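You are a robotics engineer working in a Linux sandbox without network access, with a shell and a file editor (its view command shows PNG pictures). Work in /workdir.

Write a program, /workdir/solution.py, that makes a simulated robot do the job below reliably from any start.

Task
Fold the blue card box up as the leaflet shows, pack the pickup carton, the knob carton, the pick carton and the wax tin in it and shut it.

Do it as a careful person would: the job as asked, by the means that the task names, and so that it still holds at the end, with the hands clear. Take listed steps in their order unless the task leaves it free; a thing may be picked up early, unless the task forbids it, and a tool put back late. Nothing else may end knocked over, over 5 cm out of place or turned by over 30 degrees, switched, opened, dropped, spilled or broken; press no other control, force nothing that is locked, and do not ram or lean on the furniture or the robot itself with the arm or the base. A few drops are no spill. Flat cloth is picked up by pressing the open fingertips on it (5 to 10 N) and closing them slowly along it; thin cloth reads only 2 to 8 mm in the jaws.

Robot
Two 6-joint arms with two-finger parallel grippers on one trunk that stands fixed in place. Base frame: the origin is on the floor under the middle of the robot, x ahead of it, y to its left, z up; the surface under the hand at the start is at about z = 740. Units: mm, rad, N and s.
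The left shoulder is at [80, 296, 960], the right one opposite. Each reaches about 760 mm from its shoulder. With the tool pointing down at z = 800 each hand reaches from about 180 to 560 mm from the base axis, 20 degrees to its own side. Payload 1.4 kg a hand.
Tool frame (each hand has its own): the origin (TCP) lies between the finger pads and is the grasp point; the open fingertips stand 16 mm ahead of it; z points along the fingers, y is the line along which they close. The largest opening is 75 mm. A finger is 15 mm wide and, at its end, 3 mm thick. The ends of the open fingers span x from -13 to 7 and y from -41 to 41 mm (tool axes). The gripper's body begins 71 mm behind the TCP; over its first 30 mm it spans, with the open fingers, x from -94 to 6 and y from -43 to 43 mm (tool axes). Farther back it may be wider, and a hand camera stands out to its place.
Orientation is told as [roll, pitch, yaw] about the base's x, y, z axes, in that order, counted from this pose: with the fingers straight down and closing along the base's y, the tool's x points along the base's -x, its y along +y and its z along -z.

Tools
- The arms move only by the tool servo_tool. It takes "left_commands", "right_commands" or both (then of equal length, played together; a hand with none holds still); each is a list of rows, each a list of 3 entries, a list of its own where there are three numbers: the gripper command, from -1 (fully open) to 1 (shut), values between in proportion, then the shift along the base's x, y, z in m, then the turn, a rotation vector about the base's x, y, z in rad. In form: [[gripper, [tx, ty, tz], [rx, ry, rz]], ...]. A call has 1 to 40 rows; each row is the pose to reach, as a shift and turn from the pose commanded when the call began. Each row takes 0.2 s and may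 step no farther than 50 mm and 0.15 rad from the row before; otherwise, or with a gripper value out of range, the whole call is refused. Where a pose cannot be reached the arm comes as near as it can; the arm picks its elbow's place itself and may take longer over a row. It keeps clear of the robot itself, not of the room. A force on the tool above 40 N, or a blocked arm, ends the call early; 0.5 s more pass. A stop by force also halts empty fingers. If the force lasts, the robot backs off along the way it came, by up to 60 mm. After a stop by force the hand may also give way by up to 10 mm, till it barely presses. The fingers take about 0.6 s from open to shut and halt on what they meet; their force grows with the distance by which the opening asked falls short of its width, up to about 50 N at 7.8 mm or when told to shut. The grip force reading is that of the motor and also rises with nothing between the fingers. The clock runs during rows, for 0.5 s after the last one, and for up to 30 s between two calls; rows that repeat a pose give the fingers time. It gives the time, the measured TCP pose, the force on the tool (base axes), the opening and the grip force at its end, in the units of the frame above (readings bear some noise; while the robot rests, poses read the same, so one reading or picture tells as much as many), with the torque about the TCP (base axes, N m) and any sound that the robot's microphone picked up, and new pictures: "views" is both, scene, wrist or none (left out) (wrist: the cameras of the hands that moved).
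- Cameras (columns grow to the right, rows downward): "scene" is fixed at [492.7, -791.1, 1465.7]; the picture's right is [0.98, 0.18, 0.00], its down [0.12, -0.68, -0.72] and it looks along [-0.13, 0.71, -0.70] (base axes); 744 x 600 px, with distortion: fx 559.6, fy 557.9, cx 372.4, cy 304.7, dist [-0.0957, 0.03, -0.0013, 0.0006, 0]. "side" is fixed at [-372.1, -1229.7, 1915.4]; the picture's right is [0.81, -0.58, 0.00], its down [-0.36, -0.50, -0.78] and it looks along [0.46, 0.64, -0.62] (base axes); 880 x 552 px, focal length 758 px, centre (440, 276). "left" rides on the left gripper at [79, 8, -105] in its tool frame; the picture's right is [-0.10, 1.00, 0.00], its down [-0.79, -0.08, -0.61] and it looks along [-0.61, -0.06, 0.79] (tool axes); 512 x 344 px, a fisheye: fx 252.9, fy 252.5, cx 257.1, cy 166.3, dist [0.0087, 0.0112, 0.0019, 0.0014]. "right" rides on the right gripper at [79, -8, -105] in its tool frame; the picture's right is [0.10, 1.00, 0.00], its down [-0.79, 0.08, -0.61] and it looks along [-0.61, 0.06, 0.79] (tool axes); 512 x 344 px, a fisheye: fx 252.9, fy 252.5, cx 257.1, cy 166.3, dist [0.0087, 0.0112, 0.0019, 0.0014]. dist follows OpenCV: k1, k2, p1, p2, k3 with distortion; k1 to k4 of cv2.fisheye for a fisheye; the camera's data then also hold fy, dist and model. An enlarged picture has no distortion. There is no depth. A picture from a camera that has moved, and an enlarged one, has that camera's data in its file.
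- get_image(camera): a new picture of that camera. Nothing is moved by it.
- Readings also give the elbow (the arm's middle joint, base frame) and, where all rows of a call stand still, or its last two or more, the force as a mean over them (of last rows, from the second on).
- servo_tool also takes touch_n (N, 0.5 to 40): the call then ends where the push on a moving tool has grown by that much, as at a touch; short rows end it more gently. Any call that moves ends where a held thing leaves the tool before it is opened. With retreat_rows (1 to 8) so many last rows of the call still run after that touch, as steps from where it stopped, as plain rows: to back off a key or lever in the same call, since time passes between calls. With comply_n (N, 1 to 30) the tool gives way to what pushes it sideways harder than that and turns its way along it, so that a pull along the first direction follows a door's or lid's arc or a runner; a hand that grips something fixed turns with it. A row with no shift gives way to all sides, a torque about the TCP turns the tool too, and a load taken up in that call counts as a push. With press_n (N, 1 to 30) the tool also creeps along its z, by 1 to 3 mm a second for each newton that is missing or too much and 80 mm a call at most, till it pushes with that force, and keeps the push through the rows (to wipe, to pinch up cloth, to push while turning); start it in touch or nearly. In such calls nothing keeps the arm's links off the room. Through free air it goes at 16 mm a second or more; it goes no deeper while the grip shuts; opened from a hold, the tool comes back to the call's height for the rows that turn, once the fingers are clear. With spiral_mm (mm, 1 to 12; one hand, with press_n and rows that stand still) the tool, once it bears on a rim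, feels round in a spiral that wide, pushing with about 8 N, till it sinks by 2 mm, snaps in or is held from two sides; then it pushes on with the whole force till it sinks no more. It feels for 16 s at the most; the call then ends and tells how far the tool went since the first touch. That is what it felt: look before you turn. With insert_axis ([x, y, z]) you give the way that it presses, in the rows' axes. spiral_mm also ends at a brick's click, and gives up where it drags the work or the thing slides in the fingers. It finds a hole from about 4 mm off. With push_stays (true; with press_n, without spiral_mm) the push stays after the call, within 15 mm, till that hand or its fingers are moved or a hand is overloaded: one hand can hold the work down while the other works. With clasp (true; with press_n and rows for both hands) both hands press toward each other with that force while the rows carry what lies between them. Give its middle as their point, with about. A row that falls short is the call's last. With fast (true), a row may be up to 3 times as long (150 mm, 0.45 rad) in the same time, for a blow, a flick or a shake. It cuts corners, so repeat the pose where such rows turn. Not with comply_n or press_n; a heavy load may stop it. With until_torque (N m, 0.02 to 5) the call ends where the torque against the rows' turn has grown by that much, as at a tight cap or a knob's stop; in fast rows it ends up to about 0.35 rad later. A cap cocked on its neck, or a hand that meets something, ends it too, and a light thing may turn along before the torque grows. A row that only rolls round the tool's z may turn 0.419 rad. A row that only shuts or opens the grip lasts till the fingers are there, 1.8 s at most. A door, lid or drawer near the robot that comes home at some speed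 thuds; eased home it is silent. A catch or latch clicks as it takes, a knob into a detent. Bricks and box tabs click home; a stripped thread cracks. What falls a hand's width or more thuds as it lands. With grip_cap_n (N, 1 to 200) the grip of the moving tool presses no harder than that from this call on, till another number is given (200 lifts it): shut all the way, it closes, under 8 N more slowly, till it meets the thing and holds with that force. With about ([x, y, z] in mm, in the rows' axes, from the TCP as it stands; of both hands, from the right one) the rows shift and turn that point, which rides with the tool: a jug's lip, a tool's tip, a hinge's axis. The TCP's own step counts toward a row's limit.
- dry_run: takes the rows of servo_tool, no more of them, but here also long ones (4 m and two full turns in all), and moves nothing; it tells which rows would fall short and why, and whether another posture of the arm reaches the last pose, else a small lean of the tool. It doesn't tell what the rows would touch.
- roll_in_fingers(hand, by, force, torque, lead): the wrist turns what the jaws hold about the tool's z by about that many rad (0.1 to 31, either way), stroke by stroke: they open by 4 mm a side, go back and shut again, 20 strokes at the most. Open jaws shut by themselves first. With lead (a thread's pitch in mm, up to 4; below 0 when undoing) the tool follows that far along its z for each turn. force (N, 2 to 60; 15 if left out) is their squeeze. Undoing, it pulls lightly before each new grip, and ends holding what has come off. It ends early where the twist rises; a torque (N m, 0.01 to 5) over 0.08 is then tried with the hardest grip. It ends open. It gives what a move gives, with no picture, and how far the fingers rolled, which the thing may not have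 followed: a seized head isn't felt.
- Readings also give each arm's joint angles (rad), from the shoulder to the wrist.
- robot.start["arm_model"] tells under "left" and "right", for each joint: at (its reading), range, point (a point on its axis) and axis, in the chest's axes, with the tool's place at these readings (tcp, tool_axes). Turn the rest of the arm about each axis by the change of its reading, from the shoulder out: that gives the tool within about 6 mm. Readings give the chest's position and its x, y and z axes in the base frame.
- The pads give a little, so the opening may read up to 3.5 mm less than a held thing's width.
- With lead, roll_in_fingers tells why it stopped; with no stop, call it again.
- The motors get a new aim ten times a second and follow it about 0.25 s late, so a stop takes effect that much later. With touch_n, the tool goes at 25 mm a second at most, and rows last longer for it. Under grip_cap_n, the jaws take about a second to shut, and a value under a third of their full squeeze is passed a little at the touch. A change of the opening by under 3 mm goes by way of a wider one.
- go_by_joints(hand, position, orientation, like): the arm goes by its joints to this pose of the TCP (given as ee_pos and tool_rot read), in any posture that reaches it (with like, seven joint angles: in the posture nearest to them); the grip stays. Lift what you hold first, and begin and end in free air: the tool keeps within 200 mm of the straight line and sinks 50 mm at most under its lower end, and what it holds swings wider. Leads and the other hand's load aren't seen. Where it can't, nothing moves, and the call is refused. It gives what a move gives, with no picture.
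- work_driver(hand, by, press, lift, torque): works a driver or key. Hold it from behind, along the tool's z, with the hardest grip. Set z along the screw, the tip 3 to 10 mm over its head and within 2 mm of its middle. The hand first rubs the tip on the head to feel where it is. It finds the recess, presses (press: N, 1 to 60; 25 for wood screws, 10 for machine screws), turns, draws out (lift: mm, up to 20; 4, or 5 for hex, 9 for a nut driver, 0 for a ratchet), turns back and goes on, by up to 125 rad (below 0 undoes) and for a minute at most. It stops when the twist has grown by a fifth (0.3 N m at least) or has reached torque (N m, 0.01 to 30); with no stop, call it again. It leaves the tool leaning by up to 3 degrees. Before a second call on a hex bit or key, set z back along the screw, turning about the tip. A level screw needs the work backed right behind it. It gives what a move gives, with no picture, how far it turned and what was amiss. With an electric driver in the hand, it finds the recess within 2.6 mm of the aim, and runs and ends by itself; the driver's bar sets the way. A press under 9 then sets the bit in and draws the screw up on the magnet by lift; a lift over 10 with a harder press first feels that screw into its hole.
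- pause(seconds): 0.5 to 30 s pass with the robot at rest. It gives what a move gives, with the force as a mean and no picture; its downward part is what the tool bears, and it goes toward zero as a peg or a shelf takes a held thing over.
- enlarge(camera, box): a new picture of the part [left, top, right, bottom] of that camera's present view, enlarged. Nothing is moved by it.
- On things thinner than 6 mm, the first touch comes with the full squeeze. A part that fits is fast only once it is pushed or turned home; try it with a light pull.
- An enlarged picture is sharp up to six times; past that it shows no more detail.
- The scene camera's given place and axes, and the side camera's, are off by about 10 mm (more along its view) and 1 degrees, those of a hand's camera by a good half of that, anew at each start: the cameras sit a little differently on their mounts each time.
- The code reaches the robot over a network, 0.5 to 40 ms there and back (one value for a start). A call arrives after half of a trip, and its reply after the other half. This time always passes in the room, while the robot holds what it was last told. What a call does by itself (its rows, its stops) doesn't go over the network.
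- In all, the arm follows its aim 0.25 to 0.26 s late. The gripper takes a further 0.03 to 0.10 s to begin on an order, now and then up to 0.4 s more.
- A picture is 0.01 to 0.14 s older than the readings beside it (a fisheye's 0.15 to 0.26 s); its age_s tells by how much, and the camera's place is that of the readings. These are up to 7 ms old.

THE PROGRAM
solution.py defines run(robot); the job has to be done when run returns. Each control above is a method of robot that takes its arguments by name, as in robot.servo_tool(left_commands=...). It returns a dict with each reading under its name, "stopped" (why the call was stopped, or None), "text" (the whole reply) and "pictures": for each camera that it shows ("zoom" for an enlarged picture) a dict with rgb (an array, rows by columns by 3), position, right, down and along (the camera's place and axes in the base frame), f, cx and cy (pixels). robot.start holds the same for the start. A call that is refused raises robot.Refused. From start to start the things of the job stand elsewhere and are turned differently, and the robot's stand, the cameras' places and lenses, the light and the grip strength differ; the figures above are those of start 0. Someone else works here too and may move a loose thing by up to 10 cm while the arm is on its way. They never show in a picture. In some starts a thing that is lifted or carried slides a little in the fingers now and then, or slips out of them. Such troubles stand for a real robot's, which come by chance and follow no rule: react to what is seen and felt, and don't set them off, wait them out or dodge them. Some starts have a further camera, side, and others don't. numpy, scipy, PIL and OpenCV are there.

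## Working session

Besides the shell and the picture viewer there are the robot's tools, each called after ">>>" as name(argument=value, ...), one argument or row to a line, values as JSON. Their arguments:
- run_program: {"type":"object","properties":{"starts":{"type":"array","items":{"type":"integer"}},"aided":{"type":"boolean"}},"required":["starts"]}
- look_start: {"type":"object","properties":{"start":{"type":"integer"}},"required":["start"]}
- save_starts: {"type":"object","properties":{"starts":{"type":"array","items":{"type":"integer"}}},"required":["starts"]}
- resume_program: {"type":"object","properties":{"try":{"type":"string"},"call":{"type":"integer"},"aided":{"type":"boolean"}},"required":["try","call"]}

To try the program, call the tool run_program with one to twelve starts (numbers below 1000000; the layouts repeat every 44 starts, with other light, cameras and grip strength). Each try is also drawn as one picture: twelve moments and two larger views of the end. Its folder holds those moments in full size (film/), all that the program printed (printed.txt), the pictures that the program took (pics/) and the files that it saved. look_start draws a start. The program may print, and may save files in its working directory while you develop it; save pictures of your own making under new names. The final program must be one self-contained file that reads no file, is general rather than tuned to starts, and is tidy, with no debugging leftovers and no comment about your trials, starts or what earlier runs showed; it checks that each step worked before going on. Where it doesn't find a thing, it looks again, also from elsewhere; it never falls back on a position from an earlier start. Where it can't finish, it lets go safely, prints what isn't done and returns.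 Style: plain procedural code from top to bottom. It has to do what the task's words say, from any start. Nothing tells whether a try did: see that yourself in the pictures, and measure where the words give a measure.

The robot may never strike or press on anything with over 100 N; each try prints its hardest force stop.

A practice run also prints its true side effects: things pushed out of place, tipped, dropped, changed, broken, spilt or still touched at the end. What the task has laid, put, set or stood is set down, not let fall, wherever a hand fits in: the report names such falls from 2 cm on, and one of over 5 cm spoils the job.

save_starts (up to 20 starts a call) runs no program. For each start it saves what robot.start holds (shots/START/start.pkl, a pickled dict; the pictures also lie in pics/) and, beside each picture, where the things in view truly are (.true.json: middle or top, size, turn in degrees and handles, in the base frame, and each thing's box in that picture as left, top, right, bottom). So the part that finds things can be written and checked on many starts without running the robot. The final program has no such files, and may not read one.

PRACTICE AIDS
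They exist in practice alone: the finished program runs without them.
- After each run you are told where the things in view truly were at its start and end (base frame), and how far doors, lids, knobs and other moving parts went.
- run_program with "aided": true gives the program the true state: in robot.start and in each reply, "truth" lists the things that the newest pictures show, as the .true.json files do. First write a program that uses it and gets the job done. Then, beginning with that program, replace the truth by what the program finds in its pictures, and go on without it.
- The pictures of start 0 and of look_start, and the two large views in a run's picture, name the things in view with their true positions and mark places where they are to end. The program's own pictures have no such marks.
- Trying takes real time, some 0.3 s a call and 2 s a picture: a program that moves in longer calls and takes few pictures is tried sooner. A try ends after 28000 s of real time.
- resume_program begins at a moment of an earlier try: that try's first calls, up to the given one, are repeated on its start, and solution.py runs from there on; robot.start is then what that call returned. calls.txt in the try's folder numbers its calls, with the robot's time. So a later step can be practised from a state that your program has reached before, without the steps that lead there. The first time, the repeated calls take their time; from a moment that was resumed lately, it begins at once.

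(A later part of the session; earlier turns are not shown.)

View /tmp/m.png

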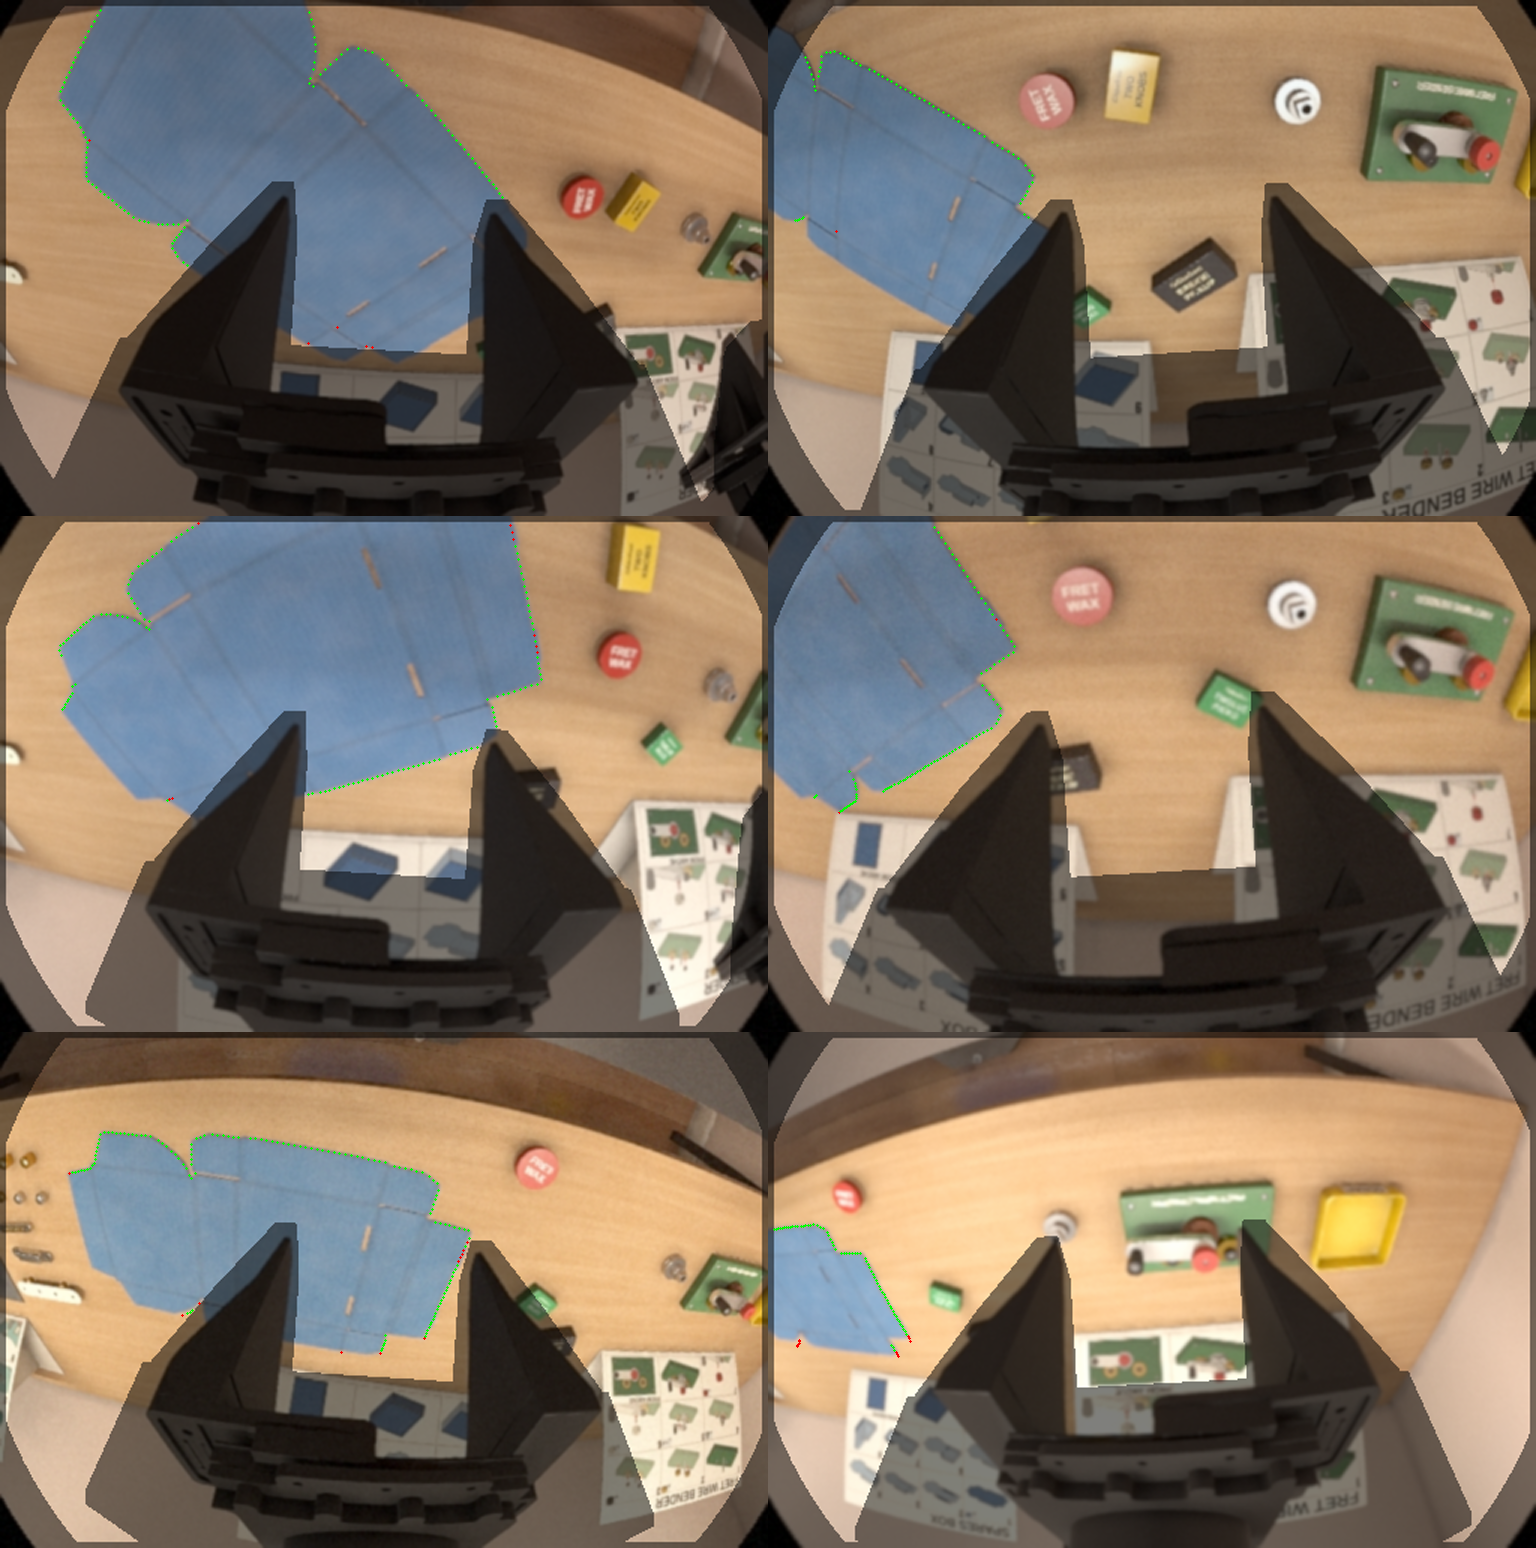

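```bash
cd /workdir/dev/src; wc -l *; cat 1_arm.py 2_box.py 3_ways.py
```

```text
  152 1_arm.py
  106 2_box.py
  179 3_ways.py
  190 4_plan.py
  229 5_motion.py
  359 6_sight.py
 1215 total
"""Folds the blue card box up, packs the four spares in it and shuts it.

The box is tracked as a jointed model that is fitted to the hand cameras' pictures; the same
fit calibrates the arms. Each fold is planned for both hands (one holds, one folds), played
with the expected forces fed forward, and measured before the next one begins.
Lengths are in mm, forces in N, and angles in degrees except for the arms' joints.
"""
from collections import namedtuple
from itertools import product

import cv2
import numpy as np
from scipy import ndimage
from scipy.spatial.transform import Rotation

rad, deg, norm = np.radians, np.degrees, np.linalg.norm


class Setback(Exception):
    """A move went wrong; the step may be tried again."""


class Failure(Exception):
    """A step cannot be finished."""


# ---------------------------------------------------------------- the arms

SIDE = {'left': 1, 'right': -1}
OTHER = {'left': 'right', 'right': 'left'}
TABLE = 740.0
UP = np.array([0.0, 0.0, 1.0])
DOWNWARD = np.diag([-1.0, 1.0, -1.0])
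TIP = np.array([-3.0, 0.0, 16.0])  # the shut fingertips, in the tool's axes
JOINT_REF = rad([0, 0, 90, 90, 90, 0])
JOINT_MIN = np.array([-2.583, -1.535, 0.035, -1.535, 0.035, -2.059])
JOINT_MAX = np.array([3.019, 2.059, 3.054, 1.535, 3.106, 2.059])
JOINT_STIFFNESS = np.array([80, 80, 80, 10, 10, 10]) * 1000.0  # N mm a rad
JOINT_FRICTION = rad([0.3, 0.65, 0.5, 0.45, 0.35, 0.35])  # by how much a joint trails its aim

# A pose of the TCP, the opening, and the force and torque that the hand is to exert there.
Way = namedtuple('Way', 'p R gap load', defaults=(0.0, np.zeros(6)))


def spin(axis, angle):
    """Rotation matrices about the x, y or z axis (0, 1, 2); the angle is in rad."""
    c, s = np.cos(angle), np.sin(angle)
    i, j = (axis + 1) % 3, (axis + 2) % 3
    R = np.zeros(np.shape(angle) + (3, 3))
    R[..., axis, axis] = 1
    R[..., i, i] = R[..., j, j] = c
    R[..., j, i], R[..., i, j] = s, -s
    return R


def from_rotvec(vector):
    return Rotation.from_rotvec(vector).as_matrix()


def to_rotvec(R):
    return Rotation.from_matrix(R).as_rotvec()


def sin(angle):
    return np.sin(rad(angle))


def cos(angle):
    return np.cos(rad(angle))


def wrapped(angle, period=360):
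    return (angle + period / 2) % period - period / 2


def links(hand, q):
    """Origin and axes of the upper arm, the forearm, both wrist links and the tool."""
    s, d = SIDE[hand], np.asarray(q) - JOINT_REF
    R1 = spin(2, -s * d[..., 0])
    R2 = R1 @ spin(1, d[..., 1])
    R3 = R2 @ spin(1, d[..., 2])
    R4 = R3 @ spin(1, d[..., 3])
    R5 = R4 @ spin(0, s * d[..., 4])
    R6 = R5 @ spin(2, s * d[..., 5])
    shoulder = R1 @ [20, 0, 0] + [60, 300 * s, 960]
    elbow = shoulder + R2 @ [0, 0, 264]
    wrist = elbow + R3 @ [245, 0, 60]
    knuckle = wrist + R4 @ [0, 0, -74]
    return [(shoulder, R2), (elbow, R3), (wrist, R4), (knuckle, R5),
            (knuckle + R6 @ [-44, 0, -166.3], R6 @ DOWNWARD)]


def forward(hand, q):
    return links(hand, q)[-1]


def inverse(hand, p, R):
    """Joint angles for tool poses, and how far (rad) they are within the arm's range."""
    s, flange = SIDE[hand], R @ DOWNWARD
    knuckle = p + flange @ [44, 0, 166.3] - [60, 300 * s, 960]
    azimuth = np.arctan2(knuckle[..., 1], knuckle[..., 0])
    M = spin(2, -azimuth) @ flange
    pitch = np.arctan2(M[..., 0, 2], M[..., 2, 2])
    tilt = np.arcsin(np.clip(-M[..., 1, 2], -1, 1))
    roll = np.arctan2(M[..., 1, 0], M[..., 1, 1])
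    x = np.hypot(knuckle[..., 0], knuckle[..., 1]) - 20 + 74 * np.sin(pitch)
    z = knuckle[..., 2] + 74 * np.cos(pitch)
    upper, fore = 264, np.hypot(245, 60)
    stretch = (x * x + z * z - upper ** 2 - fore ** 2) / (2 * upper * fore)
    bend = np.arccos(np.clip(stretch, -1, 1))
    lift = np.arctan2(x, z) - np.arctan2(fore * np.sin(bend), upper + fore * np.cos(bend))
    elbow = bend - np.arctan2(245, 60)
    q = JOINT_REF + np.stack([-s * azimuth, lift, elbow, pitch - lift - elbow, s * tilt, s * roll], -1)
    return q, np.minimum(np.minimum(q - JOINT_MIN, JOINT_MAX - q).min(-1), 3 * (1 - stretch))


def joints_at(hand, pose):
    return inverse(hand, pose[0], pose[1])[0]


def joint_axes(hand, q):
    """Direction of each joint's axis and a point on it."""
    s = SIDE[hand]
    (shoulder, R2), (elbow, _), (wrist, R4), (knuckle, R5), _ = links(hand, q)
    return (np.array([-s * UP, R2[:, 1], R2[:, 1], R2[:, 1], s * R4[:, 0], s * R5[:, 2]]),
            np.array([[60, 300 * s, 960], shoulder, elbow, wrist, knuckle, knuckle]))


def joint_give(hand, q, load):
    """How far the soft joints give when the tool exerts this load."""
    if not load.any():
        return np.zeros(6)
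    axes, points = joint_axes(hand, q)
    return (np.cross(axes, forward(hand, q)[0] - points) @ load[:3] + axes @ load[3:]) / JOINT_STIFFNESS


def fingertip(tip, R, gap=0.0, force=(0, 0, 0), finger=0, bearing=None):
    """The way point with a finger's tip (-1, 1; 0 is between them) at `tip`.

    The force acts at that same finger unless `bearing` names another.
    """
    def lever(f):
        return R @ (TIP + [0, f * gap / 2, 0])
    torque = np.cross(lever(finger if bearing is None else bearing), force)
    return Way(tip - lever(finger), R, gap, np.r_[force, torque])


def shifted(way, by):
    """The same way point elsewhere and without its load."""
    return Way(way.p + by, way.R, way.gap)


# ---------------------------------------------------------------- the box
# Blank coordinates (u, v, w) start at the floor's middle: v runs toward the front wall, w up.
# '+' marks the side that is farther from the robot. A box state is a dict of the floor's
# x, y and turn, and of each panel's fold angle.

HALF_CARD = 1.5
Panel = namedtuple('Panel', 'parent hinge outward width outline')


def mirrored(half):
    return half + [(-u, v) for u, v in half[::-1]]


def make_panels():
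    panels = {
        'floor': (None, (0, 0), (0, 1), 0, mirrored([(101.5, -81.4), (101.5, 81.4)])),
        'front': ('floor', (0, 81.4), (0, 1), 53.1, mirrored([(101.5, 81.4), (101.5, 134.5)])),
        'top': ('front', (0, 134.5), (0, 1), 6.6, mirrored([(98.5, 134.5), (98.5, 141.1)])),
        'inner': ('top', (0, 141.1), (0, 1), 50.9, mirrored([(98.5, 141.1), (96.5, 192)])),
        'back': ('floor', (0, -81.4), (0, -1), 53.1, mirrored([(101.5, -134.5), (101.5, -81.4)])),
        'lid': ('back', (0, -134.5), (0, -1), 153, mirrored([(97.1, -287.5), (97.1, -134.5)])),
        'flap': ('lid', (0, -287.5), (0, -1), 44.5, mirrored([(81, -332), (92, -287.5)]))}
    for s, mark in ((1, '+'), (-1, '-')):
        for name, parent, (u, v), (du, dv), width, outline in (
                ('side', 'floor', (101.5, 0), (1, 0), 53.5,
                 [(101.5, -78.2), (155, -78.2), (155, 78.2), (101.5, 78.2)]),
                ('front ear', 'side' + mark, (128, 78.2), (0, 1), 59.3,
                 [(103.5, 78.2), (153.5, 78.2), (153.5, 118), (143, 137.5), (103.5, 137.5)]),
                ('back ear', 'side' + mark, (128, -78.2), (0, -1), 59.3,
                 [(104.5, -137.5), (143, -137.5), (153.5, -118), (153.5, -78.2), (104.5, -78.2)]),
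                ('wing', 'lid', (97.1, -222), (1, 0), 45.9,
                 [(97.1, -280), (143, -262), (143, -187), (131, -166), (117, -151), (105, -142),
                  (97.1, -139.5)])):
            panels[name + mark] = (parent, (s * u, v), (s * du, dv), width, [(s * a, b) for a, b in outline][::s])
    return {name: Panel(*entry[:4], np.array(entry[4], float)) for name, entry in panels.items()}


PANELS = make_panels()
FOLDS = list(PANELS)[1:]
RIDGE = -287.5  # v of the crease between the lid and its flap


def hinge_axes(name):
    """In blank coordinates: along the hinge, outward over the panel, and up."""
    du, dv = PANELS[name].outward
    return np.array([[dv, du, 0], [-du, dv, 0], [0, 0, 1.0]])


def frame(box, name='floor'):
    """Rotation and shift that take a panel's blank coordinates to the base frame."""
    if name == 'floor':
        return spin(2, rad(box['turn'])), np.array([box['x'], box['y'], TABLE + HALF_CARD])
    R, t = frame(box, PANELS[name].parent)
    if not box[name]:
        return R, t
    axes, pivot = hinge_axes(name), np.r_[PANELS[name].hinge, 0]
    fold = axes @ spin(0, rad(box[name])) @ axes.T
    return R @ fold, t + R @ (pivot - fold @ pivot)


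def point(box, name, u, v, w=0.0):
    R, t = frame(box, name)
    return R @ [u, v, w] + t


def over_floor(box, u, v, height):
    return point(box, 'floor', u, v, height - HALF_CARD)


def hinge(box, name):
    """Middle of a panel's hinge and the axes that the panel has when it is unfolded."""
    R, t = frame(box, PANELS[name].parent)
    return R @ np.r_[PANELS[name].hinge, 0] + t, R @ hinge_axes(name)


def outline(box, name):
    R, t = frame(box, name)
    return PANELS[name].outline @ R[:, :2].T + t


def lineage(name):
    """The folds that move this panel."""
    return [] if name == 'floor' else [name] + lineage(PANELS[name].parent)


def carried_by(names):
    return [other for other in FOLDS if set(names) & set(lineage(other))]


def beyond_outline(name, uv):
    """Distance of blank points outside a panel's outline; negative inside."""
    corners = PANELS[name].outline
    edges = np.roll(corners, -1, 0) - corners
    normals = np.c_[edges[:, 1], -edges[:, 0]] / norm(edges, axis=1)[:, None]
    return (uv @ normals.T - (normals * corners).sum(1)).max(-1)


def states_between(a, b, count):
    return [{k: a[k] + (b[k] - a[k]) * s for k in a} for s in np.linspace(0, 1, count + 1)[1:]]


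def leaning(box, yaw=0, lean_u=0, lean_v=0):
    """A downward tool, turned by yaw from the box's axes, its top leaning toward +u and +v."""
    return frame(box)[0] @ from_rotvec(rad([-lean_v, lean_u, 0])) @ spin(2, rad(yaw)) @ DOWNWARD


# ---------------------------------------------------------------- the moves, as way points

# The outline of the shut, wedge-shaped fingers in the tool's axes.
WEDGE = np.array([(x, y * (3.5 + 0.18 * d), TIP[2] - d)
                  for d in range(0, 46, 3) for x in (7, -3, -13 - 0.84 * d) for y in (-1, 1)])
SIDEWAYS_LIMIT = 8.0  # the soft wrist counts as blocked under much more side load than this


def bearable(lean, force):
    """The part of a downward force that a leaning tool can bear."""
    return min(force, SIDEWAYS_LIMIT / max(0.1, sin(lean)))


def across_hinge(box, name, grasp, out, up, lean, gap, finger, force=(0, 0), bearing=None):
    """A way point with the fingers closing across a hinge, in that hinge's axes.

    finger 1 is the outer one, -1 the inner one; a positive lean tips the hand inward;
    the force is given as (outward, up).
    """
    origin, axes = hinge(box, name)
    flip = grasp['flip']
    R = axes @ spin(0, rad(lean)) @ spin(1, rad(grasp['pitch'])) @ spin(2, np.pi * (flip < 0)) @ DOWNWARD
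    return fingertip(origin + axes @ [grasp['along'], out, up], R, gap, axes @ np.r_[0, force],
                     finger * flip, None if bearing is None else bearing * flip)


def against(box, name, u, v, R, force=0.0, clear=0.0, within=None, drag=0.0, face=-1):
    """Shut fingers against a panel's outer (-1) or inner (1) face, their tip over (u, v)."""
    Q, t = frame(box, name)
    wedge = (WEDGE - TIP) @ R.T @ Q + [u, v, 0]
    depth = (-face * wedge[within(wedge) if within else slice(None), 2]).max()
    return fingertip(Q @ [u, v, face * (HALF_CARD + clear + depth)] + t, R, 0, Q @ [0, drag, -face * force])


def lift_way(box, name, grasp):
    """The poses that bound a lift: astride the flat panel, and rolled inward."""
    width = PANELS[name].width
    return [across_hinge(box, name, grasp, width + 10, 45, 0, 75, 1),
            across_hinge(box, name, grasp, width + 10, -1, -3, 72, 1, (0, -15), 0),
            across_hinge(box, name, grasp, 3, 3, 18, width, -1, (-3, -19)),
            across_hinge(box, name, grasp, 3, 3, LIFT_ROLL, width, -1, (-3, -13)),
            across_hinge(box, name, grasp, 0, 55, LIFT_ROLL, width + 16, -1)]


LIFT_ROLL = 37


def push_way(box, name, grasp, over):
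    """The outer finger takes a raised panel's edge and bends it over to `over` degrees."""
    width, start = PANELS[name].width, np.clip(box[name], 3, 110)
    stiffness = {'side': 4.5, 'wing': 3.4, 'flap': 2.6}[name.rstrip('+-')]
    flatten = 7 if name.startswith('side') else 2
    overlap = np.clip(width * sin(start) - 2, 4, 13)

    def at(angle, effort=1.0, clear=0.0, up=0.0):
        c, s = cos(angle), sin(angle)
        moment = effort * stiffness * (0.38 * angle + 5.6)
        if angle < 90:
            out = width * c + HALF_CARD * s
            high = width * s - HALF_CARD * c - np.interp(angle, (75, 90), (overlap, overlap + 2))
            early = np.interp(angle, (30, 75), (1, 0))
            force = (-5 * effort * early - 1.3 * moment / width * (1 - early), 0.5 * moment / width * early)
        else:
            r = np.interp(angle, (90, 120, 160), (width - overlap - 2, width - 21, width - 15))
            out, high = r * c + HALF_CARD * s, r * s - HALF_CARD * c
            force = (-moment / r * s * np.interp(angle, (100, 160), (1, 0.6)),
                     moment / r * c - effort * np.interp(angle, (135, 160), (0, flatten)))
        return across_hinge(box, name, grasp, out + clear, high + up, np.interp(angle, (60, 90), (-8, 0)),
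                            np.interp(angle, (25, 80), (width + 14, 30)), 1, force)

    rest = 0.62 * (over - 9) - 12
    return ([at(start, 0, 9, 50), at(start, 0, 9, 4)],
            [at(start, 0, 8), at(start, 0), at(start, 0.5)] + [at(a) for a in np.linspace(start, over, 21)],
            [at(a, 0) for a in np.linspace(over, rest, 7)[1:]] + [at(rest, 0, 4, 50)])


def ear_way(box, name, grasp, over):
    """The shut fingers swing an ear round its upright hinge to `over` degrees."""
    s, end = (1 if name.endswith('+') else -1), PANELS[name].outward[1]

    def at(angle, effort=1.0, clear=0.0, height=28.0):
        R = leaning(box, grasp['yaw'] + s * end * (max(angle, 55) - 90), grasp['pitch'], end * grasp['lean'])
        return against({**box, name: angle}, name, s * (101.5 + height), end * 121.2, R,
                       effort * (0.0163 * angle + 0.3), clear, lambda wedge: s * wedge[:, 0] < 156)

    before, after = at(box[name], 0, 12), at(over - 55, 0, 6, 20)
    return ([shifted(before, 60 * UP), before],
            [at(a, height=np.interp(a, (80, 145), (32, 20))) for a in np.linspace(box[name], over, 13)],
            [at(a, 0, height=20) for a in np.linspace(over, over - 55, 5)[1:]] + [after, shifted(after, 65 * UP)])


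def nudge_way(box, name, grasp, to):
    """The shut fingers push a standing panel a little way in or out."""
    way_in = np.sign(to - box[name])
    r = PANELS[name].width - 15

    def at(angle, force=0.0, clear=0.0):
        off = way_in * (HALF_CARD + 5.5 + clear)
        return across_hinge(box, name, grasp, r * cos(angle) + off * sin(angle), r * sin(angle) - off * cos(angle),
                            0, 0, 0, (-way_in * force * sin(angle), way_in * force * cos(angle)))

    before, after = at(box[name], 0, 9), at(to - 14 * way_in, 0, 6)
    return ([shifted(before, 50 * UP), before],
            [at(a, f) for a, f in zip(np.linspace(box[name], to, 4), (0.5, 1.5, 2.5, 3))],
            [at(to - 6 * way_in), after, shifted(after, 50 * UP)])


# Rolling the front over: the angles of the front wall, its top and the inner wall's added
# bend; the hand's lean and opening; the forces across and along the inner wall; and how far
# from its hinge the finger bears.
ROLL = np.array([(0, 0, 0, 28, 0, 0, 0, 48), (20, 7, 12, 28, 0, 2, 0, 40), (45, 8, 14, 28, 0, 3, 0, 36),
                 (70, 8, 14, 28, 0, 3.5, 0, 28), (89, 10, 16, 28, 60, 6, 1, 17), (90, 30, 18, 25, 60, 10, 3.5, 18),
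                 (90, 60, 18, 18, 56, 10, 3.5, 22), (90, 80, 20, 8, 46, 10, 3, 26)], float)


def roll_states(box):
    rows = [[np.interp(x, range(len(ROLL)), column) for column in ROLL.T] for x in np.arange(0, 7.1, 0.5)]
    bend = min(box['inner'], 20)
    return [({**box, 'front': row[0], 'top': row[1], 'inner': bend + row[2]}, row[3:]) for row in rows]


def roll_way(box, grasp):
    """The fingers raise the front wall by the inner wall and turn that down over the ears."""
    way = []
    for state, (lean, gap, across, along, r) in roll_states(box):
        R = leaning(box, 0, grasp['pitch'], lean)
        if state['front'] < 89:
            tip = against(state, 'inner', 0, 141.1 + r, R, within=lambda wedge: wedge[:, 1] < 192.5).p + R @ TIP
        else:
            tip = point(state, 'inner', 0, 141.1 + r, -HALF_CARD)
        way.append(fingertip(tip, R, gap, frame(state, 'inner')[0] @ [0, along, across], -1))
    return way


def astride_front(box, grasp, height, gap, force=0.0):
    """The fingers on both sides of the doubled front wall."""
    return fingertip(point(box, 'floor', 0, 82.9, height), leaning(box, 0, grasp['pitch']), gap, -force * UP, 1, 0)


def pinch_wall(box, name, grasp, height, gap):
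    thick = name == 'front'
    return across_hinge(box, name, grasp, -3.3 * thick, height, 0, gap, 0)


def pinch_flap(box, gap, r=22.0, force=0.0):
    """The fingers on both sides of the flap, coming from its edge."""
    Q, t = frame(box, 'flap')
    R = np.c_[np.cross(Q[:, 2], Q[:, 1]), Q[:, 2], Q[:, 1]]
    return fingertip(Q @ [-40, RIDGE - r, 0] + t, R, gap, force * frame(box, 'lid')[0][:, 2])


def behind_lid(box, force=0.0, clear=0.0):
    """The shut fingers behind the lid, just under its ridge."""
    slope = box['back'] + box['lid']
    lean = np.interp(slope, (10, 60, 125, 156), (28, 22, 22, 34))
    R, ahead = leaning(box, 0, 0, -lean), frame(box)[0][:, 1]
    if slope + lean < 100:
        tip = point(box, 'lid', -35, RIDGE) + 20 * R[:, 2] - (9 + clear) * R[:, 1]
    else:
        tip = point(box, 'lid', -35, RIDGE + 20, -HALF_CARD - clear - 3.5 * abs(sin(slope + lean)))
    return fingertip(tip, R, 0, force * (frame(box, 'lid')[0][:, 2] + np.interp(slope, (20, 70), (1.2, 0)) * ahead))


def astride_ridge(box, on_lid=0.0, on_flap=0.0, lean=None, gap=None, above=0.0, clear=0.0):
    """One fingertip on the lid and, unless lean and gap are given, the other on the flap."""
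    inner = point(box, 'lid', 45, RIDGE + 25, -HALF_CARD - above)
    span = (point(box, 'flap', 45, RIDGE - 31, -HALF_CARD - clear) - inner) @ frame(box)[0]
    gap = norm(span) if gap is None else gap
    R = leaning(box, 0, 0, deg(np.arctan2(-span[2], span[1])) if lean is None else lean)
    way = fingertip(inner, R, gap, on_lid * frame(box, 'lid')[0][:, 2], -1)
    return way._replace(load=way.load + fingertip(inner, R, gap, on_flap * frame(box, 'flap')[0][:, 2], 1).load)


def behind_box(box, height, down=0.0, ahead=0.0):
    """The shut fingers on the table behind the back wall, as a stop for the box."""
    return fingertip(over_floor(box, 10, -88.5 - 0.16 * max(height, 0), height), leaning(box, 0, 0, -9), 0,
                     frame(box)[0] @ [0, ahead, -down])
```

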